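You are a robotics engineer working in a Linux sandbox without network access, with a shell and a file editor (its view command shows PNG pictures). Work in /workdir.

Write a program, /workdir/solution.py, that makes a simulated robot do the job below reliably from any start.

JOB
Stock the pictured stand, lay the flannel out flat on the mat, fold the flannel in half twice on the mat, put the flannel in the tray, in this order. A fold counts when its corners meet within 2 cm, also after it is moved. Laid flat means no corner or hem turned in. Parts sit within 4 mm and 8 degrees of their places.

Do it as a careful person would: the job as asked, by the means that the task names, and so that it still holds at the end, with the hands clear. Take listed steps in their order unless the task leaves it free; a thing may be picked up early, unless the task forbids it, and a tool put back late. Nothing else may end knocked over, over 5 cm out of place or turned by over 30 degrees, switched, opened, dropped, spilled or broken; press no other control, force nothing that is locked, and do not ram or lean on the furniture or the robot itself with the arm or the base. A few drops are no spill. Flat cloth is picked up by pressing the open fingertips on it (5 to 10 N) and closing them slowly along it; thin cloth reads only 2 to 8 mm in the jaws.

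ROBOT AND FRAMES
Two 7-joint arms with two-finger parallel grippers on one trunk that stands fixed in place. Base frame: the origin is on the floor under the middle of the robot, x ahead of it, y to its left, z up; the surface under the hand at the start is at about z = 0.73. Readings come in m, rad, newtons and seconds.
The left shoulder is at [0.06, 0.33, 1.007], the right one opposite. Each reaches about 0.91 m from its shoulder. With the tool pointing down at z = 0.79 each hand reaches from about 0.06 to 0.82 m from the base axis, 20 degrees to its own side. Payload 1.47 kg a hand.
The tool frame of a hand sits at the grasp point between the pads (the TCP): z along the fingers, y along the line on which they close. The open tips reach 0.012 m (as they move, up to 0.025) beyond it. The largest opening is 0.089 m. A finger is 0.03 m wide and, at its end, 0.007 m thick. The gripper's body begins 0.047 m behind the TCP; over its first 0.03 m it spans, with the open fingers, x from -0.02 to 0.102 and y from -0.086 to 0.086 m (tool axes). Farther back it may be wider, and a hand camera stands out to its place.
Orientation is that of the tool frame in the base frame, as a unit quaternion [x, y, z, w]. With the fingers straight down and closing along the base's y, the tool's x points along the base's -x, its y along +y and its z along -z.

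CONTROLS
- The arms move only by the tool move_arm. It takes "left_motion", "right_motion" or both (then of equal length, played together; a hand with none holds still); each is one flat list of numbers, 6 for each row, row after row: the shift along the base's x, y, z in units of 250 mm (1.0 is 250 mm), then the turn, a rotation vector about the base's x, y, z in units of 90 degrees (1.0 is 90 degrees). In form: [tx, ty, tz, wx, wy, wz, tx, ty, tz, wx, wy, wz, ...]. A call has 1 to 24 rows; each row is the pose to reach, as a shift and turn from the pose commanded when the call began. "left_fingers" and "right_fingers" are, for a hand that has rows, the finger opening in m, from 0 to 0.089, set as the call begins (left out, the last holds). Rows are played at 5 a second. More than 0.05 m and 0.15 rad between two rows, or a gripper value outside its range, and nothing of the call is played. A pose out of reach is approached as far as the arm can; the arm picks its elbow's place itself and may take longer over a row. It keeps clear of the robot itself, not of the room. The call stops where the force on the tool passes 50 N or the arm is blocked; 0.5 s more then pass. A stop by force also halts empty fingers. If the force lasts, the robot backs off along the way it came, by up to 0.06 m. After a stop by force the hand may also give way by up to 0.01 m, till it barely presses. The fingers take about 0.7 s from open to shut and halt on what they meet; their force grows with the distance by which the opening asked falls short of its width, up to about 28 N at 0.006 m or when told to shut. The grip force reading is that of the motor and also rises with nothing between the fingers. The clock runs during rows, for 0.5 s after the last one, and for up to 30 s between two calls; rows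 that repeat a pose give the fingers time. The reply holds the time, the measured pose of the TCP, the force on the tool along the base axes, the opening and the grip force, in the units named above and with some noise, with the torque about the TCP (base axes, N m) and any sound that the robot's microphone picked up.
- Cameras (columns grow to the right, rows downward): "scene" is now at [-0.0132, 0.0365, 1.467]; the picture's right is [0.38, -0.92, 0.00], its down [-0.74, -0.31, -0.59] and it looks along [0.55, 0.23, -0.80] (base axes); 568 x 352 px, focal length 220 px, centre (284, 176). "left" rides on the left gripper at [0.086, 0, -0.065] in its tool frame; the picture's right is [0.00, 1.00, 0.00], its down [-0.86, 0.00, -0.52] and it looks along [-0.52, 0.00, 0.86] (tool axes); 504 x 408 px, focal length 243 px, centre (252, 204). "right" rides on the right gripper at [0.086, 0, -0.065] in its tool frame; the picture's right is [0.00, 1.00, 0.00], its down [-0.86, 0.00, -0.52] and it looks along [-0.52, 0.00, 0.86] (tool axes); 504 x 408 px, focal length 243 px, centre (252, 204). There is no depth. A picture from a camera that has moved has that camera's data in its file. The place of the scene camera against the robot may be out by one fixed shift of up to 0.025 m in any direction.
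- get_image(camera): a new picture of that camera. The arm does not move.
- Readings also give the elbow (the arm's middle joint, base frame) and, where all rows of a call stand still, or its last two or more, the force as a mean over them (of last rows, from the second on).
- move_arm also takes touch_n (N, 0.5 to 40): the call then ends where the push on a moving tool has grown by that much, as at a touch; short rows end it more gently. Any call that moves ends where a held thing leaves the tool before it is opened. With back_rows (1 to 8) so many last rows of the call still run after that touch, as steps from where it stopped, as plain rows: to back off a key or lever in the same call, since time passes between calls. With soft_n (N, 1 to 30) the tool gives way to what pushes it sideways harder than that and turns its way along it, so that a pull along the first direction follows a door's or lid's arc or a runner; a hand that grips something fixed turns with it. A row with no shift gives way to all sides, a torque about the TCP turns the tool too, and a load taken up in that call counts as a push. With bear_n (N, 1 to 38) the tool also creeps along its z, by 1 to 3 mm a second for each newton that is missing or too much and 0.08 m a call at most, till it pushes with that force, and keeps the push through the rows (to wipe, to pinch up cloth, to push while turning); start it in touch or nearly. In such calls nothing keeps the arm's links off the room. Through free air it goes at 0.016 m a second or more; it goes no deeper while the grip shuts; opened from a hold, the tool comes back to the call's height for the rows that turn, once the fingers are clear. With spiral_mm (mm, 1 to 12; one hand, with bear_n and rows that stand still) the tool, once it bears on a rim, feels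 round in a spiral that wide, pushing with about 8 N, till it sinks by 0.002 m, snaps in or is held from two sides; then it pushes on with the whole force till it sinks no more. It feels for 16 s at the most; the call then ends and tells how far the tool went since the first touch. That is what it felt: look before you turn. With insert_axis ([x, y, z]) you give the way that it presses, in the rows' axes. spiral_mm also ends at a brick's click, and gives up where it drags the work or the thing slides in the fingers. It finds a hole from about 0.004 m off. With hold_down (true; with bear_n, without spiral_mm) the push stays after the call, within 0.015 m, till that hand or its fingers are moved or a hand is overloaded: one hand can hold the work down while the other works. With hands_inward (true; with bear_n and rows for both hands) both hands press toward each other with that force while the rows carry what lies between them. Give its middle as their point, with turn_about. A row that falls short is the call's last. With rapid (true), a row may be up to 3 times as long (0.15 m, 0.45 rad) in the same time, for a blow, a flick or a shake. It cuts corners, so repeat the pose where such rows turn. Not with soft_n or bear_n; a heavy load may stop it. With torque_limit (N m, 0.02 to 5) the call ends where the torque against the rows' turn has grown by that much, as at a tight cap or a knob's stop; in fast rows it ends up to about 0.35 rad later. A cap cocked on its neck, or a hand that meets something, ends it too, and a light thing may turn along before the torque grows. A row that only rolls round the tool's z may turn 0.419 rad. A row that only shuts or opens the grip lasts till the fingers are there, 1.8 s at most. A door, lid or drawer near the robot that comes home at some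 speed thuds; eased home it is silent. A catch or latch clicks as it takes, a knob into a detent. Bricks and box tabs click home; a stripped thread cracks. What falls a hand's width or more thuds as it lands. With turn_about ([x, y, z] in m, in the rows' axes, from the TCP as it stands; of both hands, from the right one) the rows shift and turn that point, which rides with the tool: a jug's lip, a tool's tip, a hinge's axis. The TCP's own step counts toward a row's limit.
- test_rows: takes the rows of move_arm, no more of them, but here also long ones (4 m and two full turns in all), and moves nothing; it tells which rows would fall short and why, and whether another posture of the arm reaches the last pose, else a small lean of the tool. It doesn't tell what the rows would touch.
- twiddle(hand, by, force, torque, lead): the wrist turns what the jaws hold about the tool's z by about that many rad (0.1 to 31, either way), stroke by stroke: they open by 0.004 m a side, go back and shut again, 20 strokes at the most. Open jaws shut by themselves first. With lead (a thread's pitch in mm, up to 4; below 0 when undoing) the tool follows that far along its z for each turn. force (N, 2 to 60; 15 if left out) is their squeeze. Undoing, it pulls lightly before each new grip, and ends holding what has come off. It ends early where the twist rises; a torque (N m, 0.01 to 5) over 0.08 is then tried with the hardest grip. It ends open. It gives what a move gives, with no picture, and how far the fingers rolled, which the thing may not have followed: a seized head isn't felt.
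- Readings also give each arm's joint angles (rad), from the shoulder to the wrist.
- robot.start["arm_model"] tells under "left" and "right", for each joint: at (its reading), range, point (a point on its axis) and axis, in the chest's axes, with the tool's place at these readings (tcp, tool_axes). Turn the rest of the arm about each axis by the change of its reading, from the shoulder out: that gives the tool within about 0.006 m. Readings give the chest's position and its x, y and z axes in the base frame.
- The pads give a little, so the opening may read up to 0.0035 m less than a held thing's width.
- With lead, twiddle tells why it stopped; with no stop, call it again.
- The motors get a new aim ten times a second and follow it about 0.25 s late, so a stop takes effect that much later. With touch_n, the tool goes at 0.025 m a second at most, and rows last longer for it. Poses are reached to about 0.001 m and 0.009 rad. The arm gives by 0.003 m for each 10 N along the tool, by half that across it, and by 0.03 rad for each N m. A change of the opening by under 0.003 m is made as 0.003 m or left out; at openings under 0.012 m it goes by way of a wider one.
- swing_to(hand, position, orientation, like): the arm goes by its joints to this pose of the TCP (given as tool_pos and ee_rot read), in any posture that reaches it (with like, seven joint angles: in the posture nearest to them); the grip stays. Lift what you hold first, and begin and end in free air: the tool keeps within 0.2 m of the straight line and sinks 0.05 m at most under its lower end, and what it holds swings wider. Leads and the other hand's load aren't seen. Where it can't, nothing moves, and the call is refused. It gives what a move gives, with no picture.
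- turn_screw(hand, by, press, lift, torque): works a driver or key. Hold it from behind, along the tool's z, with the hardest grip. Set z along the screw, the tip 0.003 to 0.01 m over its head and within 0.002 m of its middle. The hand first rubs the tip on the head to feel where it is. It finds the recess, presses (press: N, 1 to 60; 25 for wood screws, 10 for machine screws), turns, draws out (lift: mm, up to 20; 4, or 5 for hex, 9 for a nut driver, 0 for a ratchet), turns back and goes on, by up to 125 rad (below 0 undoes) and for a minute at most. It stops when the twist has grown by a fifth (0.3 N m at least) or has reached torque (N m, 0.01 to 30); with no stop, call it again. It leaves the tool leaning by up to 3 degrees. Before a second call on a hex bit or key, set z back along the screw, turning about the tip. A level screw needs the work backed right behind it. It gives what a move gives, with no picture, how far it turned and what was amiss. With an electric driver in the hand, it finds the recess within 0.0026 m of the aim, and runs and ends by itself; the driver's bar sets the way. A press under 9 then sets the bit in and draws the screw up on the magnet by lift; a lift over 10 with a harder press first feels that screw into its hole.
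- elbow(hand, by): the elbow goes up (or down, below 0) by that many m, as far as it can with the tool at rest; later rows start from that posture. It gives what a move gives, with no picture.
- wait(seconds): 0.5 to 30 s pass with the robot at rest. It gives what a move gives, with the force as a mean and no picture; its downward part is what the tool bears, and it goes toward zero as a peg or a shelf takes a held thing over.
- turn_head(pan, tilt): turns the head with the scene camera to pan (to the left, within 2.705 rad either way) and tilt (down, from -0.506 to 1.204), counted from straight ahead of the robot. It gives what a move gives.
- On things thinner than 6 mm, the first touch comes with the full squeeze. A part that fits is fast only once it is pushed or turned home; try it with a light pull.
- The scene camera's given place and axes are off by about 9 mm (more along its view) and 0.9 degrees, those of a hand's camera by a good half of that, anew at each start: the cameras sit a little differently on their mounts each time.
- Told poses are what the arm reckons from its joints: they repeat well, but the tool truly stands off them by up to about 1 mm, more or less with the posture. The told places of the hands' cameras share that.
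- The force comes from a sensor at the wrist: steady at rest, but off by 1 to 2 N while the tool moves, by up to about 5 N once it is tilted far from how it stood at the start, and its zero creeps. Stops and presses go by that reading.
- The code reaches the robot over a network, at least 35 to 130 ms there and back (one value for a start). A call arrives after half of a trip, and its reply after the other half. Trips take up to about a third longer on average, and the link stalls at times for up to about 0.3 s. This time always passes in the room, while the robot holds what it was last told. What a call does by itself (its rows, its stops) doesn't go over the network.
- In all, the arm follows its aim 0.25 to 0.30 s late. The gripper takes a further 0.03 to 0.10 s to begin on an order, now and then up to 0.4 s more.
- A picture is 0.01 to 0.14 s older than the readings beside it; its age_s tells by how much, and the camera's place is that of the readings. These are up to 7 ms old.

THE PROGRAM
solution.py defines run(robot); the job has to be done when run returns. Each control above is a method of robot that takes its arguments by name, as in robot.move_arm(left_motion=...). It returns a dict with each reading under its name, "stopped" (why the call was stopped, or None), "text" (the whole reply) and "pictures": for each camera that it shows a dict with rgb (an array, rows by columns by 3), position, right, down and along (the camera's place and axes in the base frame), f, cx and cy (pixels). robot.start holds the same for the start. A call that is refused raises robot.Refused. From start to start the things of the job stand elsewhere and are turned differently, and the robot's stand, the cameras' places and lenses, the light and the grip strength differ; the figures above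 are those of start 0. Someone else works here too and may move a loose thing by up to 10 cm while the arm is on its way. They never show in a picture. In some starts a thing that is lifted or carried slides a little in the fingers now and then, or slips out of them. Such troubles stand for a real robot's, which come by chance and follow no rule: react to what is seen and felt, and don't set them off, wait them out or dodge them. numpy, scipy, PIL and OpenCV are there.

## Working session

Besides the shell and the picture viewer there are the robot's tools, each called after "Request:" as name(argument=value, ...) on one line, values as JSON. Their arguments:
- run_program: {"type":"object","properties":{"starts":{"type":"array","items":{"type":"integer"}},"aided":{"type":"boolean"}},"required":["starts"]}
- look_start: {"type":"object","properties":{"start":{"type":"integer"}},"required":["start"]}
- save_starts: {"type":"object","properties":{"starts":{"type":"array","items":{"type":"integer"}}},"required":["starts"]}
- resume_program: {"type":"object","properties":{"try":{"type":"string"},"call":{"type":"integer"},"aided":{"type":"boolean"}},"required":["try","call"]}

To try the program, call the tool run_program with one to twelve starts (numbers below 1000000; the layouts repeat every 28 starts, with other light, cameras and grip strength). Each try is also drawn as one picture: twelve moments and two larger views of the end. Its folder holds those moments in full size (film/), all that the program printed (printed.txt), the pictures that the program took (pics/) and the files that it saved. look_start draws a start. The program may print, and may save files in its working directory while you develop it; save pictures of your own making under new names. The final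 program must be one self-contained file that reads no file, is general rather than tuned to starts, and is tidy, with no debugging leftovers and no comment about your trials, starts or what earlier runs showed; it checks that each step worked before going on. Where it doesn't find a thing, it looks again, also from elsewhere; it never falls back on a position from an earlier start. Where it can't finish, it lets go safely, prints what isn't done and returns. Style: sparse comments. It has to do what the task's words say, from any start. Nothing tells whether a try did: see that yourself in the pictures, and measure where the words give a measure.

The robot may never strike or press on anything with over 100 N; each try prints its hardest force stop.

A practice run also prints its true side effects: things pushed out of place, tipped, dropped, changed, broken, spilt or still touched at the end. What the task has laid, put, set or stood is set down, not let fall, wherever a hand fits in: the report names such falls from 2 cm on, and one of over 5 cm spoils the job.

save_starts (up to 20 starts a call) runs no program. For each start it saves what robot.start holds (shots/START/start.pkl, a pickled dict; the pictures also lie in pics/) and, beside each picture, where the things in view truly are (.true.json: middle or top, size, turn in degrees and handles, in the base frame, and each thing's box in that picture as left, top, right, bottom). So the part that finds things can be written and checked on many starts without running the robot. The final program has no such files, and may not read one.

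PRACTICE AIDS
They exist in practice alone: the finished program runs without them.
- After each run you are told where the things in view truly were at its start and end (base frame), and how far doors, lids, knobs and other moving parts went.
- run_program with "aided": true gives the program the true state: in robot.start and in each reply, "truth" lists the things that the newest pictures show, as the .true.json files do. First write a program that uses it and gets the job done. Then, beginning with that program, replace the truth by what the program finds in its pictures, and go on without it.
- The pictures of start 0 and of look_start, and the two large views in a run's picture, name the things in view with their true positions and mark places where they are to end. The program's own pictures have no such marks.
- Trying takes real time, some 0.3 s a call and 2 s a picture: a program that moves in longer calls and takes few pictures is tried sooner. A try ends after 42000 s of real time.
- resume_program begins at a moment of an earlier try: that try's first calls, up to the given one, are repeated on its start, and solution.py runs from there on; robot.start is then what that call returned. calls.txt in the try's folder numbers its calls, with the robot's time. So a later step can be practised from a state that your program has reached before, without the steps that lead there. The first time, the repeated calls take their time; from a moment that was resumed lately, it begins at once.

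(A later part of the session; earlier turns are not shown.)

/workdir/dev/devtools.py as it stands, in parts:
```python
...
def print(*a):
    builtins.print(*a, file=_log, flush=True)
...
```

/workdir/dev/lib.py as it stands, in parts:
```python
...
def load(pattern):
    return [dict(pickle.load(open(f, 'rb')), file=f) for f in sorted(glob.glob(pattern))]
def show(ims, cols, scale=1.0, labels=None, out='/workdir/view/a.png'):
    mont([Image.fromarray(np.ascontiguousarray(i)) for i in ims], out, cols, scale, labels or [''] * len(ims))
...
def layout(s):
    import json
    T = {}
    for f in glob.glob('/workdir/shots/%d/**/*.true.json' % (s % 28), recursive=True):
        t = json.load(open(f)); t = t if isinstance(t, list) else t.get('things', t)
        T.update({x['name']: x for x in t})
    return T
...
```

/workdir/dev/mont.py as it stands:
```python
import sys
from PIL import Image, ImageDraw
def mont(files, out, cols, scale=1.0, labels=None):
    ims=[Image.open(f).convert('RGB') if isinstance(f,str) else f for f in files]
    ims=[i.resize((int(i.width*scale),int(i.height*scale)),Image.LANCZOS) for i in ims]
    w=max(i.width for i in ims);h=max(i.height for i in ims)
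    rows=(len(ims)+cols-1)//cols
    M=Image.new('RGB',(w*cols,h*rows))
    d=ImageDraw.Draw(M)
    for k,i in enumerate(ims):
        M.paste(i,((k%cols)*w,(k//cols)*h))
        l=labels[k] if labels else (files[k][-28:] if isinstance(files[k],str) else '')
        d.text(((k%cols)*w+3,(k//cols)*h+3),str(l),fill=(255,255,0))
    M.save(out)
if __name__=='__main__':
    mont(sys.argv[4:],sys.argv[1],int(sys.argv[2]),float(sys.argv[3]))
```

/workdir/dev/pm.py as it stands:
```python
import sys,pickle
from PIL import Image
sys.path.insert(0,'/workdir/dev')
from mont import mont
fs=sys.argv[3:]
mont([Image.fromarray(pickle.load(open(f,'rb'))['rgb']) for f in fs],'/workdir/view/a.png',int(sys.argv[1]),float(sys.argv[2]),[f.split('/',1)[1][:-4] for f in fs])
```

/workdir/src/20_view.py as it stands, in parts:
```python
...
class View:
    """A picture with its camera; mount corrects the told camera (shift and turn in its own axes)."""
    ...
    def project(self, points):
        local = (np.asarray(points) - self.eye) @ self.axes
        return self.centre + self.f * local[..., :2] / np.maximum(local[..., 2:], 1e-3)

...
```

```bash
cd /workdir; cut -c1-170 runs/009_start0/log.txt; grep -h -i -c click runs/009*/trace.txt; grep -h -i "click\|thud" runs/009*/trace.txt | sed 's/| l .*J\[[^]]*\]//' | cut -c1-300
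```

```text
board 0.71 [[-0.9  0.8 -0. ] t0.0/0 y-0.2]
mat 0.91 [[0.4 1.5 0. ] t0.0/0 y0.1]
tray 0.58 [[-0.9  1.3 -0. ] t0.0/0 y0.7]
leaflet 0.76 
stand 0.96 [[-1.2  0.9 -0.6] t0.3/0 y-0.2]
tin 0.78 [[0.5 0.  2.7] t6.3/0]
lid 0.82 [[-0.4  0.4 -2.4] t4.6/0]
block 0.87 [[ 0.2 -0.   0.7] t15.7/16 y-0.1]
rouge 0.84 [[-0.6  0.6  0.1] t0.4/0 y0.4] 
wall 0.5995314219505765 {'left': array([-0.    ,  0.0007,  0.003 , -0.0025, -0.0032,  0.0039]), 'right': array([ 0.002 , -0.0064, -0.0039,  0.0039, -0.0105, -0.0103])}
inspect stand 0.9187252121513735 [[-0.7  0.6  0.2] t0.8/0 y-0.1]
moving stand [-0.0723  0.0004 -0.0001] -4.440892098500626e-16
last look 0.9399524569253783 [ 0.2238 -0.0466 -0.5825] [[-0.6  0.4 -0.5] t0.2/0 y-0.2]
gripped 0.08 [-0.36  0.1   0.16]
inspect stand 0.9481406710490704 [[ 0.2  0.2 -0.1] t0.3/0 y-0.2]
inspect tin 0.8094316467890929 [[-2.6 -1.5 -1.8] t15.9/0]
grasp tin True [0.4446 0.5885 0.7764] -2.0804147035642373 [-0.0951 -0.2605] 0.052 0.564462297982581
last look 0.6516312341723949 [ 1.4251  1.6122 -0.1127] [[-1.1  0.1 -1.9] t13.1/0]
gripped 0.0516 [-0.05  0.15  0.15]
in hand tin 0.6067385039283913 [ 2.3966 -0.4999  5.353 ] [ 0.0722 11.9869 -0.01  ] [[-0.7  1.8 -8.3] t11.9/15]
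check stand 0.9149300770468433 [-0.361   0.5403 -0.9058] [[-0.2  0.7 -1.1] t0.1/0 y-0.0]
in hand tin 0.6763701544435666 [-3.9163  3.0735 -0.72  ] [ 0.1403  7.585  -0.0385] [[-1.1 -5.1 -6.9] t7.7/4]
in hand tin 0.6804237867187392 [ 0.3978  0.0789 -0.3415] [ 0.0918  0.0374 -0.0329] [[-2.8 -4.8 -5.2] t0.1/5]
lowered tin 0.009642292896580473 [ 0.1 -0.6  0. ]
spiral -0.0013577071034195365 ['t: 99.1', 'left_tool_pos: [0.5172, 0.6812, 0.7891]']
seated [[-3.7 -2.2  0.9] t0.1/0] [[-1.8 -0.7 -0.3] t1.2/0]
inspect lid 0.8271563302679265 [[ 0.2  0.3 -1.6] t2.6/0]
grasp lid True [0.3223 0.6656 0.7658] -1.3200175316628293 [ 0. -0.] 0.055 0.4228207144287548
last look 0.8266315890968802 [-0.3008  0.9029  0.0182] [[ 0.   1.5 -1.1] t1.0/0]
gripped 0.0549 [-0.03  0.06  0.05]
in hand lid 0.7320859209434913 [0.4848 0.1287 0.1827] [-0.0032 -0.9112 -0.0001] [[-1.   0.7 -2.1] t1.0/0]
check stand 0.896457782815202 [2.7434 2.0104 0.302 ] [[-0.4  0.7 -0.8] t0.1/0 y-0.2]
in hand lid 0.7450525126817028 [-0.1192  0.1796  0.5782] [-0.0846 -0.0104 -0.0016] [[-0.6  0.9 -2.7] t0.3/1]
lowered lid 0.0033028272814518145 [-0.2  0.  -0.3]
press 20 -0.008597172718548207 [-3.77 -2.17 13.53] False
press 36 -0.014597172718548213 [-8.79 -6.15 32.05] False
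seated [[-3.4 -1.2 -2.4] t0.1/0] [[-0.6  0.8 -2.4] t1.2/0]
inspect block 0.835824501350352 [[-0.6  0.4  0.1] t15.0/16 y-0.1]
grasp block True [0.3626 0.4826 0.7739] -0.8744412972575462 [-0.0081  0.2608] 0.05 0.2203489845838225
last look 0.8418265558728039 [-0.5239  1.0222 -0.0167] [[-1.1  1.4  0. ] t13.4/16 y-0.6]
gripped 0.0491 [0.26 0.31 0.56]
in hand block 0.791380850034678 [0.6403 0.1248 0.4428] [-0.0471 -6.0865  0.0786] [[-0.9  1.  -0.7] t6.4/1 y0.7]
check stand 0.9183593876078066 [1.5077 0.708  0.0789] [[-0.9  0.4 -0.7] t0.1/0 y0.4]
in hand block 0.8235614420989037 [ 0.1818  0.0472 -0.1074] [-0.0417 -0.5292  0.0634] [[-1.   1.2 -0.6] t6.9/1 y0.7]
inspect stand 0.807899892779142 [[-1.1  0.3 -0.4] t0.0/0 y0.4]
inspect block 0.8605136824831131 [[-0.7  0.4  0.3] t1.4/0 y0.2]
grasp block True [0.4473 0.5904 0.7776] -2.356666534915222 [-0. -0.] 0.05 0.000557742988777027
last look 0.8320898063337556 [ 0.5245  0.7341 -0.0269] [[-0.2  1.1  0.1] t2.8/0 y-0.4]
gripped 0.0488 [ 0.11 -0.24  0.47]
in hand block 0.7866465149329962 [0.458  0.3895 0.952 ] [ 0.0226 -5.8061  0.0447] [[-1.1  0.6 -0.6] t5.8/0 y0.3]
check stand 0.9344145544059292 [-0.3072  0.626  -0.2919] [[-1.4  1.  -0.7] t0.0/0 y0.4]
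in hand block 0.7924033264911734 [ 0.0404 -0.0591 -0.0109] [ 0.027  -0.3764  0.0369] [[-1.1  0.7 -0.6] t6.1/0 y0.3]
inspect stand 0.8004701236938162 [[-1.4  0.5 -0.1] t0.3/0 y0.5]
inspect block 0.8442879577172109 [[-0.4  1.   0.6] t1.5/0 y0.3]
grasp block True [0.4485 0.5899 0.778 ] -3.135120329470626 [ 0. -0.] 0.05 0.17598115899598982
last look 0.8362637415855008 [ 0.4099  0.0587 -0.2106] [[-0.   0.9  0.3] t2.6/0 y0.4]
gripped 0.0488 [-0.46  0.35  0.23]
in hand block 0.7950948192003415 [ 0.1901 -0.4062  1.63  ] [ 0.0384 -5.212   0.0004] [[-1.3  0.8 -1.3] t5.4/0 y0.5]
check stand 0.9307111897629076 [ 0.246   0.3261 -0.5656] [[-1.2  0.8 -0.7] t0.0/0 y0.4]
in hand block 0.807821454690522 [-0.1905 -0.1608 -0.4611] [-0.0024  0.7125  0.0211] [[-0.9  1.  -0.7] t0.4/5 y0.5]
lowered block 0.010051578119583016 [-0.3  0.   0.4]
spiral -0.0011484218804169721 ['t: 253.3', 'left_tool_pos: [0.5645, 0.6468, 0.7869]']
seated [[3.5 1.1 1.3] t0.0/0 y0.4] [[0.2 0.3 0.3] t0.7/0 y0.4]
inspect rouge 0.7771977137889118 [[-1.   1.2 -0.8] t1.4/0 y0.9]
grasp rouge True [0.5114 0.5308 0.7953] -4.131923833662178 [-0. -0.] 0.022 0.12300678825562808
last look 0.7754126577446817 [-0.2576  0.9721 -0.113 ] [[-0.9  1.8 -0.9] t1.2/0 y0.3]
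gripped 0.022 [-0.35  0.11 -0.07]
in hand rouge 0.8352803865181391 [-3.4328 -0.1345  2.5254] [ 0.036   1.1543 -0.0187] [[-3.3  2.8 -4.1] t0.9/0 y0.2]
check stand 0.907813292841096 [-3.722  -0.4333 -0.0084] [[-0.9  1.3 -0.7] t0.0/0 y0.3]
in hand rouge 0.8201552038287935 [-0.7408  0.5223  0.7086] [-0.0857  0.8288  0.0169] [[-3.8  3.  -4.2] t0.4/2 y0.0]
in hand rouge 0.8261908437147589 [ 0.1898 -0.3949  0.0982] [ 0.0409 -0.2418 -0.018 ] [[-4.2  3.3 -4.5] t0.4/2 y0.5]
lowered rouge 0.0088515960668053 [-0.2  0.3  0.3]
spiral -0.005348403933194801 ['t: 299.3', 'left_tool_pos: [0.6263, 0.6135, 0.8039]']
seated [[-7.4 -0.1  1.8] t0.0/0 y0.3] [[ 1.1 -0.5 14.4] t3.9/0 y1.0]
DONE 304.0
0
0
0
0
0
0
```

```bash
cd /workdir && for s in 1 4 13; do echo == $s; grep -v "^in hand\|^check\|^last look\|^gripped\|^press\|^seated" runs/009_start$s/log.txt | cut -c1-130 | tail -n +10 | head -42; done
```

```text
== 1
wall 0.6019802375165926 {'left': array([ 0.0007, -0.0046, -0.0028, -0.0021, -0.0039, -0.0091]), 'right': array([-0.0002, -0.0015, 
inspect stand 0.9497665650668435 [[ 0.8  0.4 -0.6] t9.3/9 y-0.3]
moving stand [-0.044  -0.0394  0.0006] -4.440892098500626e-16
inspect stand 0.9440071689528935 [[ 0.7 -0.4 -0.3] t0.1/0 y-0.3]
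inspect tin 0.8307434747371135 [[-0.4  0.1 -2. ] t12.6/0]
grasp tin True [0.3874 0.6103 0.7765] -2.8593545136880913 [-0.2133 -0.0531] 0.052 0.5673247260860139
inspect stand 0.9386237054597553 [[ 0.4 -0.5 -0.8] t0.3/0 y-0.3]
inspect tin 0.8569123028462146 [[ 1.1  1.3 -0.8] t3.5/0]
grasp tin True [0.4514 0.5792 0.7786] -2.8816390014276076 [0. 0.] 0.052 0.48696119331711657
inspect tin 0.8869799210890459 [[ 0.4 -0.1 -0.1] t0.8/0]
inspect tin 0.9114737020466216 [[-0.1 -0.5 -0.7] t0.9/0]
grasp tin True [0.4341 0.5247 0.7785] -2.8793880001878316 [-0. -0.] 0.052 0.4871413622891744
lowered tin 0.008517156797729353 [ 0.2  0.  -0.8]
spiral -0.00318284320227058 ['t: 145.0', 'left_tool_pos: [0.5404, 0.4756, 0.786]']
inspect lid 0.8689370221311821 [[ 1.3  0.1 -1.4] t0.9/0]
grasp lid True [0.2984 0.6022 0.7657] -1.832544051855773 [ 0. -0.] 0.055 0.41976388330892506
lowered lid 4.48762781468659e-05 [0.3 0.  0.9]
inspect block 0.8846581087875076 [[ 0.1 -0.3 -0.5] t1.1/0 y-0.0]
grasp block True [0.366  0.5177 0.7769] -3.719948069133515 [-0.  0.] 0.05 0.05845390303783058
inspect stand 0.8291384733528135 [[ 0.9  0.3 -0.3] t0.2/0 y-0.6]
inspect block 0.8797830247847096 [[-0.1 -0.5 -0.4] t1.5/0 y-0.2]
grasp block True [0.4638 0.5767 0.7771] -3.130209073074537 [-0. -0.] 0.05 0.0007507712540785996
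inspect stand 0.8283234448866279 [[ 1.   0.1 -0.5] t0.0/0 y-0.5]
inspect block 0.8686702764071296 [[-0.4 -0.2 -0.7] t2.1/0 y-0.1]
grasp block True [0.4476 0.5397 0.7766] -1.9678199179480989 [-0. -0.] 0.05 0.00031232993615984704
inspect stand 0.8270516409844959 [[ 1.   0.1 -0.5] t0.2/0 y-0.6]
inspect block 0.6580568941367427 [[-1.9 -2.8 -2.4] t12.9/0 y-0.3]
grasp block True [0.4472 0.5407 0.7746] -1.9636365900981918 [-0.114  -0.1939] 0.05 0.0187777928665575
inspect stand 0.8251175511855736 [[ 0.9  0.1 -0.2] t0.1/0 y-0.6]
inspect block 0.8704155245200457 [[ 0.1  0.1 -0.5] t1.8/0 y-0.1]
grasp block True [0.446  0.542  0.7767] -1.9551064447664812 [-0. -0.] 0.05 9.46731221489074e-05
inspect stand 0.8308022582799671 [[ 1.   0.3 -0.5] t0.2/0 y-0.6]
inspect block 0.7464860733968679 [[-0.3 -1.8 -0.1] t8.9/0 y1.2]
grasp block True [0.4482 0.5407 0.7772] -1.9535374078660719 [-0.0828 -0.132 ] 0.05 0.017737708733090805
lowered block 0.00797052923647612 [ 0.3 -0.6 -0.1]
spiral -0.0008294707635239096 ['t: 415.3', 'left_tool_pos: [0.5641, 0.5311, 0.7872]']
inspect rouge 0.7800858395471896 [[ 0.6 -0.7 -0.9] t0.3/0 y-0.5]
grasp rouge True [0.2826 0.4813 0.7951] -2.9248367951383 [-0. -0.] 0.022 0.0035457171498407144
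lowered rouge 0.00962865286386616 [ 0.3 -0.4  0. ]
spiral -0.004271347136133863 ['t: 454.4', 'left_tool_pos: [0.5812, 0.5921, 0.8036]']
DONE 459.5
== 4
wall 0.6004753554980944 {'left': array([ 0.0034,  0.0002,  0.0015, -0.001 , -0.005 ,  0.0019]), 'right': array([-0.0058, -0.0017, 
inspect stand 0.9514496531598752 [[ 1.   0.8 -0.3] t5.2/5 y0.5]
moving stand [-0.0969  0.0018  0.0013] -4.440892098500626e-16
inspect stand 0.951997556180149 [[1.3 0.  0. ] t0.0/0 y0.1]
inspect tin 0.8488627229275224 [[ 1.  -3.2 -3.8] t13.2/0]
grasp tin True [0.5042 0.5181 0.7746] -1.547418017551084 [-0.0128 -0.2305] 0.052 0.5318537241831796
inspect stand 0.9547444211568904 [[ 1.3  0.1 -0.4] t0.3/0 y0.0]
inspect tin 0.843576250533282 [[ 2.2  1.1 -0.5] t3.9/0]
grasp tin True [0.3885 0.5779 0.7785] -1.569049699064526 [-0. -0.] 0.052 0.48681141716078574
lowered tin 0.008575739144594974 [-0.1 -0.1 -0.1]
spiral -0.004924260855404983 ['t: 126.7', 'left_tool_pos: [0.4997, 0.6289, 0.7859]']
inspect lid 0.8244029588662413 [[ 1.2  0.7 -1.7] t16.2/17]
grasp lid True [0.2978 0.6288 0.7599] -3.098689673053316 [ 0.2822 -0.004 ] 0.055 0.05242907682877191
lowered lid 0.0016919504798929008 [-0.1  0.3 -0.4]
inspect block 0.475569529476848 [[ 2.3 -3.9  5.6] t20.5/24 y-40.8]
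inspect block 0.5089645040021457 [[ 1.3 -5.2  6.6] t32.5/24 y10.3]
inspect block 0.589728062644057 [[ 1.5 -1.7  2.6] t16.9/24 y0.7]
inspect block 0.8621986445637534 [[0.3 0.4 0. ] t24.4/24 y-0.8]
grasp block True [0.3961 0.462  0.7709] -4.498199323693859 [-0.0975  0.4139] 0.05 0.09201824341556401
inspect stand 0.816787082552713 [[ 1.1  0.2 -0.8] t0.6/0 y-0.4]
inspect block 0.7672683845604249 [[0.6 0.6 1. ] t8.1/0 y0.3]
grasp block True [0.3964 0.6562 0.7783] -3.1362135502715356 [ 0.0072 -0.1404] 0.05 0.2595431926904029
inspect stand 0.8289862552735067 [[ 1.2  0.6 -0.1] t0.1/0 y-0.4]
inspect block 0.7714447071139374 [[0.5 0.1 0. ] t6.7/0 y0.1]
grasp block True [0.3965 0.6534 0.7774] -3.1461290660854386 [ 0. -0.] 0.05 0.17600238564460524
inspect stand 0.8325386297444838 [[1.3 0.8 0.1] t0.0/0 y-0.4]
inspect block 0.7020484969576997 [[ 1.1 -0.9  0.3] t11.5/0 y0.6]
grasp block True [0.3968 0.6568 0.7774] -3.133072307480832 [ 0.0131 -0.201 ] 0.05 0.29585551809619287
inspect stand 0.8345403781626957 [[ 1.1  0.7 -0.1] t0.0/0 y-0.4]
inspect block 0.773637324290097 [[ 0.6 -0.4 -0.5] t6.2/0 y0.2]
grasp block True [0.3876 0.6231 0.7772] -3.1388670519149446 [ 0. -0.] 0.05 0.17613786695808067
inspect stand 0.8260266769797822 [[ 1.1  0.6 -0.4] t0.2/0 y-0.5]
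inspect block 0.6784725105469381 [[ 0.7 -0.4  0.5] t10.8/0 y0.3]
grasp block True [0.3874 0.6261 0.7777] -3.138151073285984 [ 0.0147 -0.188 ] 0.05 0.28740538203967
inspect stand 0.8318156334712588 [[ 1.3  0.6 -0.1] t0.2/0 y-0.4]
Traceback (most recent call last):
  File "solution.py", line 1202, in run
    Stocker(bench).run()
    ~~~~~~~~~~~~~~~~~~^^
  File "solution.py", line 1144, in run
    self.stock(shape)
    ~~~~~~~~~~^^^^^^^
== 13
wall 0.5995417674317227 {'left': array([ 0.0032, -0.0005, -0.0068, -0.0093,  0.0025, -0.0086]), 'right': array([-0.0018,  0.002 , 
inspect stand 0.9434372815623953 [[-0.4  0.2  0.1] t0.7/0 y0.4]
moving stand [-0.0423  0.051  -0.0002] 0.39999999999999947
inspect stand 0.9217198319952018 [[-0.6  0.6 -0.3] t0.9/0 y0.3]
inspect tin 0.8824852534071884 [[-173.4 -183.1  -14.2] t34.0/20]
inspect tin 0.3458354262546722 [[ -22.6 -180.7   -4.5] t15.5/20]
inspect tin 0.8085664006462213 [[-1.9  1.4 -4.1] t13.4/20]
grasp tin True [0.5164 0.6437 0.7713] -2.355325346852549 [-0.1421 -0.1851] 0.052 0.5084469103773882
inspect stand 0.9336539093624551 [[-0.5  0.6 -0.2] t0.8/0 y0.3]
inspect tin 0.8394727693048862 [[-0.1  0.7  0.6] t1.9/0]
grasp tin True [0.2972 0.4891 0.7799] -2.362806869594591 [-0. -0.] 0.052 0.4875450528273836
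lowered tin -0.0010863944081475063 [ 0.7  0.6 -0.3]
inspect lid 0.8040691781350277 [[-0.   0.6 -1.8] t2.3/0]
grasp lid True [0.3962 0.4588 0.7657] -1.3090219904913543 [-0. -0.] 0.055 0.42120509507159054
lowered lid 0.0001858132911621846 [ 0.2  0.2 -0.3]
inspect block 0.7533742248770878 [[ 0.2  0.6 -0.3] t19.6/20 y1.6]
grasp block True [0.239  0.6602 0.7711] -3.9029841133992873 [ 0.2299 -0.2533] 0.05 0.12750645583499073
!! 163 ['travel', 'take'] ['the left wrist leant on something, up to 15 N', 'stopped in row 13 (left hand): the arm was blocked; t
inspect block 0.8472114694273933 [[ 0.1  0.3 -0.4] t18.9/20 y0.4]
grasp block True [0.2388 0.6595 0.7711] -3.9194301955436304 [ 0.2377 -0.2296] 0.05 0.12092028278050741
!! 171 ['travel', 'take'] ['the left wrist leant on something, up to 45 N', 'hardest press of base, trunk or arm so far: 45 N', 's
inspect block 0.8608324338690954 [[0.4 0.2 0.1] t17.7/20 y1.0]
grasp block True [0.2396 0.6593 0.7717] -3.9130318855129023 [ 0.2093 -0.2277] 0.05 0.10894325890048404
!! 179 ['travel', 'take'] ['the left wrist leant on something, up to 14 N', 'hardest press of base, trunk or arm so far: 45 N', 's
inspect block 0.8422986603133641 [[ 0.4  0.2 -0.1] t17.8/20 y0.9]
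grasp block True [0.2395 0.6593 0.7715] -3.9127665808632335 [ 0.2132 -0.226 ] 0.05 0.11209086875032596
!! 187 ['travel', 'take'] ['the left wrist leant on something, up to 39 N', 'hardest press of base, trunk or arm so far: 45 N', 's
inspect block 0.8528332689790662 [[ 0.2  0.1 -0.2] t17.1/20 y0.8]
grasp block True [0.2395 0.659  0.7715] -3.914914647781658 [ 0.205  -0.2165] 0.05 0.09829003431591725
!! 195 ['travel', 'take'] ['the left wrist leant on something, up to 40 N', 'hardest press of base, trunk or arm so far: 45 N', 's
inspect block 0.8622209231819774 [[ 0.2  0.1 -0.3] t17.4/20 y0.7]
grasp block True [0.2394 0.6591 0.7714] -3.91710521560094 [ 0.2088 -0.2204] 0.05 0.0953860209824408
!! 203 ['travel', 'take'] ['the left wrist leant on something, up to 45 N', 'hardest press of base, trunk or arm so far: 45 N', 's
Traceback (most recent call last):
  File "solution.py", line 1202, in run
    Stocker(bench).run()
    ~~~~~~~~~~~~~~~~~~^^
  File "solution.py", line 1144, in run
    self.stock(shape)
    ~~~~~~~~~~^^^^^^^
  File "solution.py", line 1139, in stock
    raise Trouble(f"the {shape.name} could not be put into its place")
```

```bash
cd /workdir && ls runs/009_start0 | tr '\n' ' ' | sed 's/_left//g;s/.pkl//g'; sed -n '/press 20/!d' runs/009_start0/log.txt; grep -n "bear_n" runs/009_start{0,1,7}/trace.txt | cut -c1-420 | sed 's/J\[[^]]*\]//'; grep -h "leant\|limit" runs/009_start11/trace.txt runs/009_start13/trace.txt | head -4 | cut -c1-520; python3 dev/pm.py 4 1.0 $(ls runs/009_start0/p*line_up* | sed -n '2p;3p;4p;6p;7p' ) $(ls runs/009_start0/p*hover* | sed -n '1p;2p;6p' )
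```

```text
calls.txt film film.png log.txt p003_survey p004_right_survey p006_survey p007_right_survey p009_survey p010_right_survey p012_survey p013_right_survey p015_survey p016_right_survey p020_view_of p023_view_of p026_take p040_view_of p043_view_of p046_view_of p049_view_of p052_take p060_hover p066_line_up p070_line_up p075_insert p078_view_of p081_view_of p084_take p092_hover p098_line_up p105_insert p108_view_of p111_view_of p114_take p122_hover p123_set_down p132_view_of p135_view_of p138_view_of p141_view_of p144_take p152_hover p153_set_down p162_view_of p165_view_of p168_view_of p171_view_of p174_take p182_hover p188_line_up p193_insert p196_view_of p199_view_of p202_take p210_hover p216_line_up p220_line_up p225_insert pics printed.txt solution.py trace.txt runs/009_start0/trace.txt:72:72 insert<stock<run move_arm t=99.1 {'bear_n': 10, 'spiral_mm': 4, 'insert_axis': [0.0012293815043269705, -0.0007458292669837086, -0.9999989661793764]} | l [0.5172, 0.6812, 0.7891] F[-1.9, -1.41, 6.69] g0.0512/27.7  ['the left tool went since the first touch: [0.0003, -0.0033, -0.0105]', 'stopped in row 2 (left hand): it sank and bears again, or is he
runs/009_start0/trace.txt:100:100 insert<stock<run move_arm t=133.4 {'bear_n': 20} | l [0.5151, 0.6793, 0.7913] F[-3.77, -2.17, 13.53] g0.0536/27.1  
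runs/009_start0/trace.txt:101:101 insert<stock<run move_arm t=136.0 {'bear_n': 36} | l [0.5157, 0.6802, 0.7853] F[-8.79, -6.15, 32.05] g0.0532/27.4  
runs/009_start0/trace.txt:190:190 insert<stock<run move_arm t=253.3 {'bear_n': 10, 'spiral_mm': 4, 'insert_axis': [-1.8454651698211112e-05, 6.908837118992854e-05, -0.9999999974431113]} | l [0.5645, 0.6468, 0.7869] F[-1.49, 0.17, 6.26] g0.0488/28.0  ['the left tool went since the first touch: [-0.0048, 0.0003, -0.0111]', 'stopped in row 2 (left hand): it sank and bears again, or 
runs/009_start0/trace.txt:222:222 insert<stock<run move_arm t=299.3 {'bear_n': 10, 'spiral_mm': 4, 'insert_axis': [-8.945488474947782e-05, 8.569089311948733e-05, -0.9999999923274474]} | l [0.6263, 0.6135, 0.8039] F[-1.07, -0.47, 6.89] g0.022/27.9  ['the left tool went since the first touch: [0.004, 0.0014, -0.0141]', 'stopped in row 2 (left hand): it sank and bears again, or is 
runs/009_start1/trace.txt:113:113 insert<stock<run move_arm t=145.0 {'bear_n': 10, 'spiral_mm': 4, 'insert_axis': [-0.0001288174542331829, 0.0010364886733474975, -0.9999994545484983]} | l [0.5404, 0.4756, 0.786] F[-0.96, -0.76, 4.44] g0.0513/27.4  ['the left tool went since the first touch: [0.0002, -0.0004, -0.0116]', 'stopped in row 2 (left hand): it sank and bears again, or i
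runs/009_start1/trace.txt:141:141 insert<stock<run move_arm t=182.4 {'bear_n': 20} | l [0.5412, 0.4751, 0.7976] F[-5.03, -1.36, 16.72] g0.0541/27.7  ['heard: snap']
runs/009_start1/trace.txt:142:142 insert<stock<run move_arm t=185.1 {'bear_n': 36} | l [0.5422, 0.4767, 0.7846] F[-10.09, -1.96, 30.38] g0.0537/27.7  
runs/009_start1/trace.txt:321:321 insert<stock<run move_arm t=415.3 {'bear_n': 10, 'spiral_mm': 4, 'insert_axis': [-0.00011307017531480416, -0.0003369630463838012, -0.9999999368355186]} | l [0.5641, 0.5311, 0.7872] F[-1.32, -1.88, 6.81] g0.049/27.6  ['the left tool went since the first touch: [0.0028, -0.0037, -0.0089]', 'stopped in row 2 (left hand): it sank and bears again, or 
runs/009_start1/trace.txt:349:349 insert<stock<run move_arm t=454.4 {'bear_n': 10, 'spiral_mm': 4, 'insert_axis': [-0.00024083006279596378, -0.0006425574725780222, -0.9999997645603601]} | l [0.5812, 0.5921, 0.8036] F[-1.17, -1.23, 5.62] g0.0221/27.9  ['the left tool went since the first touch: [-0.003, -0.0034, -0.0139]', 'stopped in row 2 (left hand): it sank and bears again, or
runs/009_start7/trace.txt:95:95 insert<stock<run move_arm t=128.3 {'bear_n': 20} | l [0.4957, 0.6078, 0.7839] F[-2.06, -2.87, 12.4] g0.0531/23.2  ['heard: snap']
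runs/009_start7/trace.txt:96:96 insert<stock<run move_arm t=130.9 {'bear_n': 36} | l [0.496, 0.6082, 0.7835] F[-10.35, -7.25, 33.71] g0.0531/23.9  
runs/009_start7/trace.txt:155:155 insert<stock<run move_arm t=204.4 {'bear_n': 10, 'spiral_mm': 4, 'insert_axis': [-2.2371109317215673e-05, -0.00023699097663739538, -0.9999999716674051]} | l [0.5176, 0.6652, 0.7868] F[-1.24, -1.09, 6.09] g0.0487/24.0  ['the left tool went since the first touch: [-0.0012, -0.0025, -0.0123]', 'stopped in row 2 (left hand): it sank and bears again, 
runs/009_start7/trace.txt:204:204 insert<stock<run move_arm t=277.0 {'bear_n': 10, 'spiral_mm': 4, 'insert_axis': [-0.00018795580143279566, -0.0004412156488555156, -0.9999998850006775]} | l [0.535, 0.7227, 0.8036] F[-0.21, -0.22, 6.46] g0.0221/23.9  ['the left tool went since the first touch: [-0.005, -0.0023, -0.0141]', 'stopped in row 2 (left hand): it sank and bears again, or 
230 take<stock<run move_arm t=290.9 {'left_fingers': 0.036} | l [0.2671, 0.7835, 0.7897] F[-0.5, 0.6, -1.4] g0.0356/0.1 J[-1.2, 0.6, 0.1, 1.8, 0.1, 1.1, -1.9] ['the left wrist leant on something, up to 34 N', 'hardest press of base, trunk or arm so far: 33 N', 'stopped in row 22 (left hand): the arm was blocked (hand on something outside); the commanded pose is now the measured one']
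231 take<stock<run move_arm t=292.6 {'touch_n': 5} | l [0.2671, 0.7695, 0.7894] F[-0.7, 0.9, -1.1] g0.0356/0.2 J[-1.2, 0.5, 0.1, 1.8, 0.1, 1.1, -2.0] ['the left wrist leant on something, up to 53 N', 'hardest press of base, trunk or arm so far: 53 N', 'stopped in row 2 (left hand): the arm was blocked (hand on something outside); the commanded pose is now the measured one']
232 take<stock<run move_arm t=293.6 {} | l [0.2678, 0.7721, 0.7906] F[-1.1, 0.9, -1.3] g0.0356/0.1 J[-1.3, 0.6, 0.1, 1.8, 0.1, 1.2, -2.0] ['the left wrist leant on something, up to 33 N', 'hardest press of base, trunk or arm so far: 53 N', 'stopped in row 3 (left hand): the arm was blocked (hand on something outside); the commanded pose is now the measured one']
234 travel<view_of<close_views move_arm t=294.7 {'left_fingers': 0.089} | l [0.267, 0.7707, 0.8031] F[-0.5, 0.9, -1.3] g0.0691/3.7 J[-1.3, 0.5, 0.1, 1.8, 0.1, 1.2, -2.0] ['the left wrist leant on something, up to 8 N', 'hardest press of base, trunk or arm so far: 53 N', 'stopped in row 2 (left hand): the force on the tool passed its limit at 50 N (the readings are from after the stop); the commanded pose is now the measured one']
```

View /workdir/view/a.png

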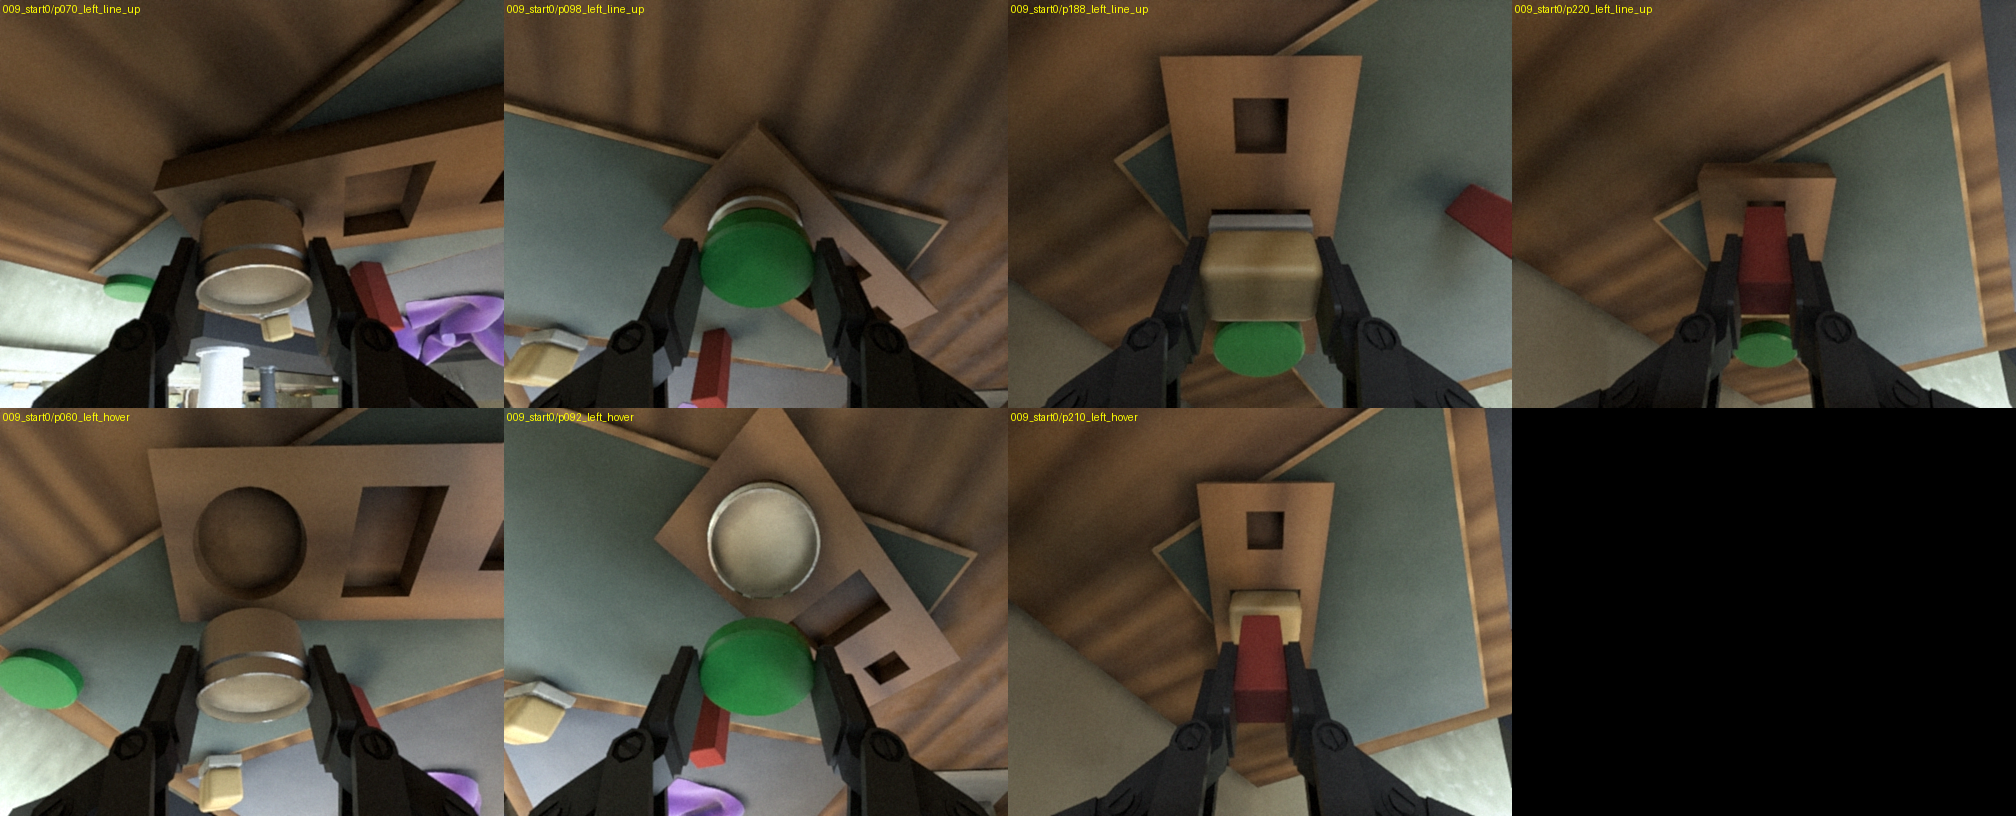

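```bash
cd /workdir && grep -B2 -m1 "leant" runs/009_start13/trace.txt | cut -c1-330; grep -B8 -m1 "leant" runs/009_start11/trace.txt | cut -c1-200; grep "grasp rouge" runs/009_start11/log.txt runs/009_start7/log.txt; python3 -c "
import pickle,pprint
pprint.pprint(pickle.load(open('shots/13/start.pkl','rb'))['arm_model']['left'],width=200)"; ls runs/009_start13/film
```

```text
161 view_of<close_views<inspect get_image left 
162 can_play<travel<take test_rows  ['every row is in reach']
163 travel<take<stock move_arm t=206.2 {'left_fingers': 0.084} | l [0.2309, 0.6659, 0.9303] F[0.9, 0.5, -0.3] g0.0836/0.1 J[-0.4, -0.2, -0.7, 2.3, 0.1, 1.1, -1.6] ['the left wrist leant on something, up to 15 N', 'stopped in row 13 (left hand): the arm was blocked; the commanded pose is now the measured one']
222 travel<view_of<close_views move_arm t=278.6 {'left_fingers': 0.089} | l [0.2705, 0.7592, 0.8736] F[-0.55, 0.21, -0.81] g0.0888/0.0 J[-0.3, 0.3, -0.9, 2.1, 0.3, 1.0, 0.4] 
223 view_of<close_views<inspect get_image left 
224 can_play<travel<view_of test_rows  ['every row is in reach']
225 travel<view_of<close_views move_arm t=281.9 {'left_fingers': 0.089} | l [0.264, 0.7619, 0.8742] F[-0.28, 0.73, -0.67] g0.0888/0.0 J[-0.4, 0.3, -0.7, 2.1, 0.2, 1.0, -0.6] 
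226 view_of<close_views<inspect get_image left 
227 can_play<travel<take test_rows  ['every row is in reach']
228 travel<take<stock move_arm t=286.0 {'left_fingers': 0.055999999999999994} | l [0.2669, 0.7292, 0.798] F[0.32, -0.66, 0.83] g0.0556/0.1 J[0.3, 0.6, -1.3, 2.7, -0.4, -0.3, 1.2] 
229 take<stock<run get_image left 
230 take<stock<run move_arm t=290.9 {'left_fingers': 0.036} | l [0.2671, 0.7835, 0.7897] F[-0.5, 0.6, -1.4] g0.0356/0.1 J[-1.2, 0.6, 0.1, 1.8, 0.1, 1.1, -1.9] ['the left wrist leant on something, up t
runs/009_start11/log.txt:grasp rouge False [0.2605 0.7627 0.7622] -1.574177051427272 [0.0526 0.6962] 0.022 2.4757194397690747
runs/009_start11/log.txt:grasp rouge False [0.2661 0.7574 0.7629] -1.5605226864506108 [-0.0329  0.6771] 0.022 2.514852046284173
runs/009_start11/log.txt:grasp rouge False [0.2659 0.7576 0.7627] -1.5549458698174998 [-0.0308  0.692 ] 0.022 2.5420436106385838
runs/009_start11/log.txt:grasp rouge True [0.3026 0.701  0.7958] -3.5334646639508946 [ 0. -0.] 0.022 0.16290345410816695
runs/009_start7/log.txt:grasp rouge False [0.3174 0.7688 0.7612] -1.5543924702771008 [0.0085 0.7037] 0.022 2.4949222667319124
runs/009_start7/log.txt:grasp rouge True [0.3136 0.6998 0.7961] -1.9512518968521189 [-0. -0.] 0.022 0.03712285673400724
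{'at': [-1.09589, -0.40736, 0.47019, 2.05739, 0.18151, 1.45386, 2.46004],
 'axis': [[0.0, 0.0, -1.0], [-0.8894, 0.4572, 0.0], [0.1812, 0.3524, -0.9181], [-0.6027, 0.7775, 0.1795], [-0.7716, -0.6252, 0.1172], [-0.6295, 0.777, 0.0002], [0.0005, 0.0001, 1.0]],
 'point': [[0.06, 0.33, 0.0], [0.06, 0.33, 0.0], [0.0069, 0.2267, 0.269], [0.0477, 0.2541, 0.2876], [0.3278, 0.4629, 0.3231], [0.3278, 0.4629, 0.3231], [0.3868, 0.5108, 0.2261]],
 'range': [[-3.05433, 3.05433], [-2.02458, 2.05949], [-3.05433, 3.05433], [-0.05236, 3.15905], [-3.05433, 3.05433], [-1.65806, 3.10669], [-3.05433, 3.05433]],
 'slides': [False, False, False, False, False, False, False],
 'tcp': [0.3867, 0.5108, 0.0763],
 'tool_axes': [[-1.0, 0.0006, 0.0005], [0.0006, 1.0, -0.0001], [-0.0005, -0.0001, -1.0]]}
00_0s.png
01_18s.png
02_42s.png
03_60s.png
04_78s.png
05_95s.png
06_114s.png
07_134s.png
08_158s.png
09_187s.png
10_223s.png
11_258s.png
```

View /workdir/runs/009_start13/film.png

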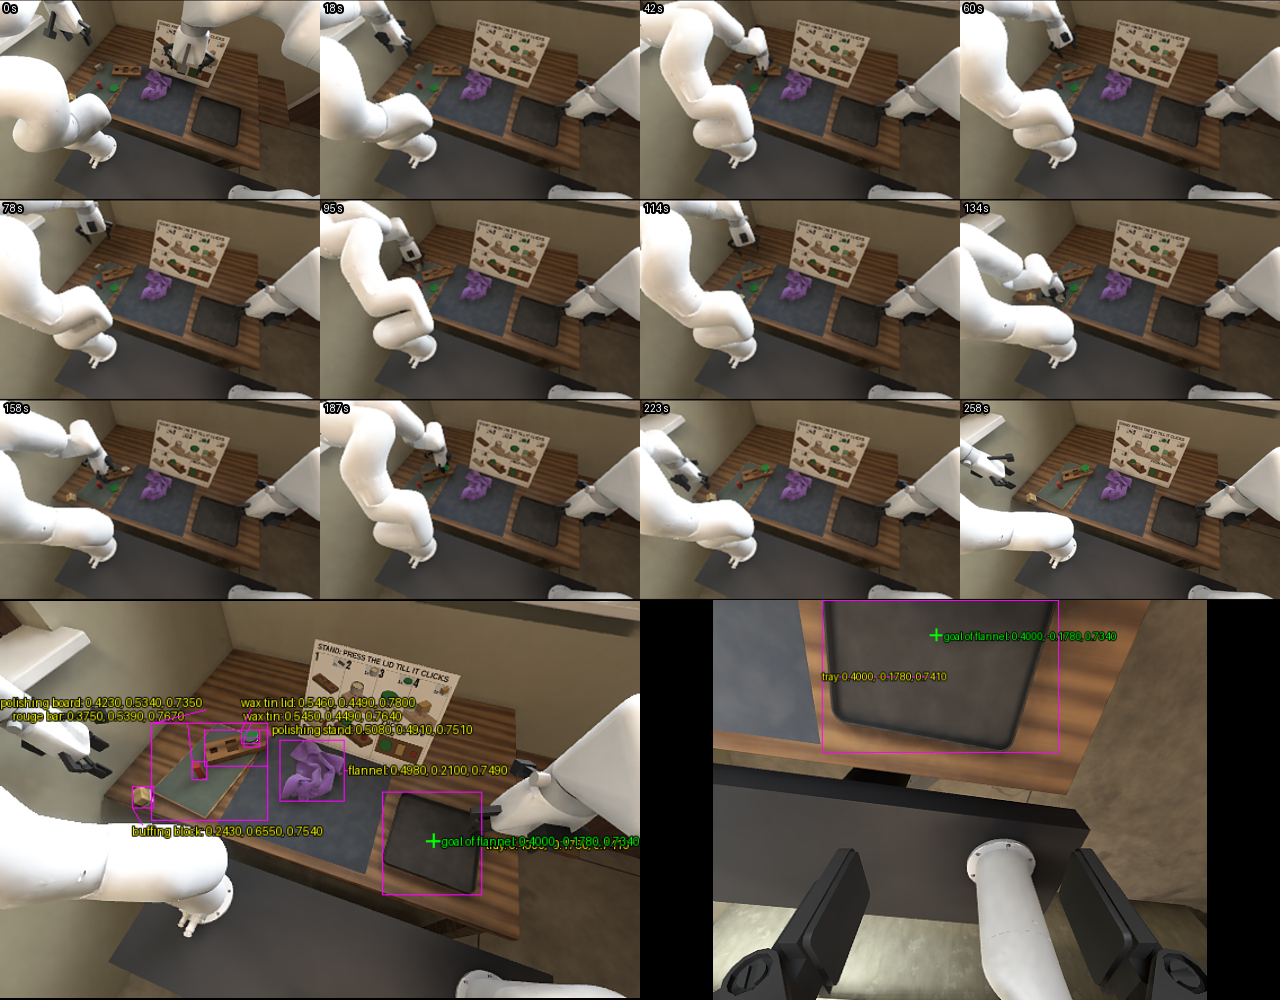

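```bash
cd /workdir && cat > /tmp/t.py <<'E'
exec(open('/workdir/dev/lib.py').read())
best=[]
for s in range(28):
    st=pickle.load(open(f'shots/{s}/start.pkl','rb'));p=st['pictures']['scene'];T=layout(s)
    if 'mat' not in T: continue
    v=View(p,np.zeros(6));m=T['mat']['top']
    q=v.project([m[0]-.15,m[1]+.55,1.12]);best.append((-q[0],s,m,v))
best.sort(key=lambda b:b[0]);ims=[]
for _,s,m,v in best[:6]:
    im=cv2.resize(v.rgb[:200,:300],None,fx=2,fy=2,interpolation=cv2.INTER_CUBIC)
    for z in (1.0,1.1,1.2):
        for dy,col in ((.6,(255,0,0)),(.5,(0,0,255))):
            for x in np.arange(-.5,.2,.1):
                cv2.circle(im,tuple((v.project([m[0]+x,m[1]+dy,z])*2+.5).astype(int)),2 if z!=1.1 else 3,col,-1 if z==1.1 else 1)
    ims.append(im);print(s,m)
show(ims,3)
E
python3 /tmp/t.py
```

```text
24 [0.45, 0.195, 0.73]
19 [0.45, 0.295, 0.73]
18 [0.45, 0.195, 0.73]
14 [0.45, 0.245, 0.73]
0 [0.5, 0.245, 0.73]
25 [0.45, 0.195, 0.73]
```

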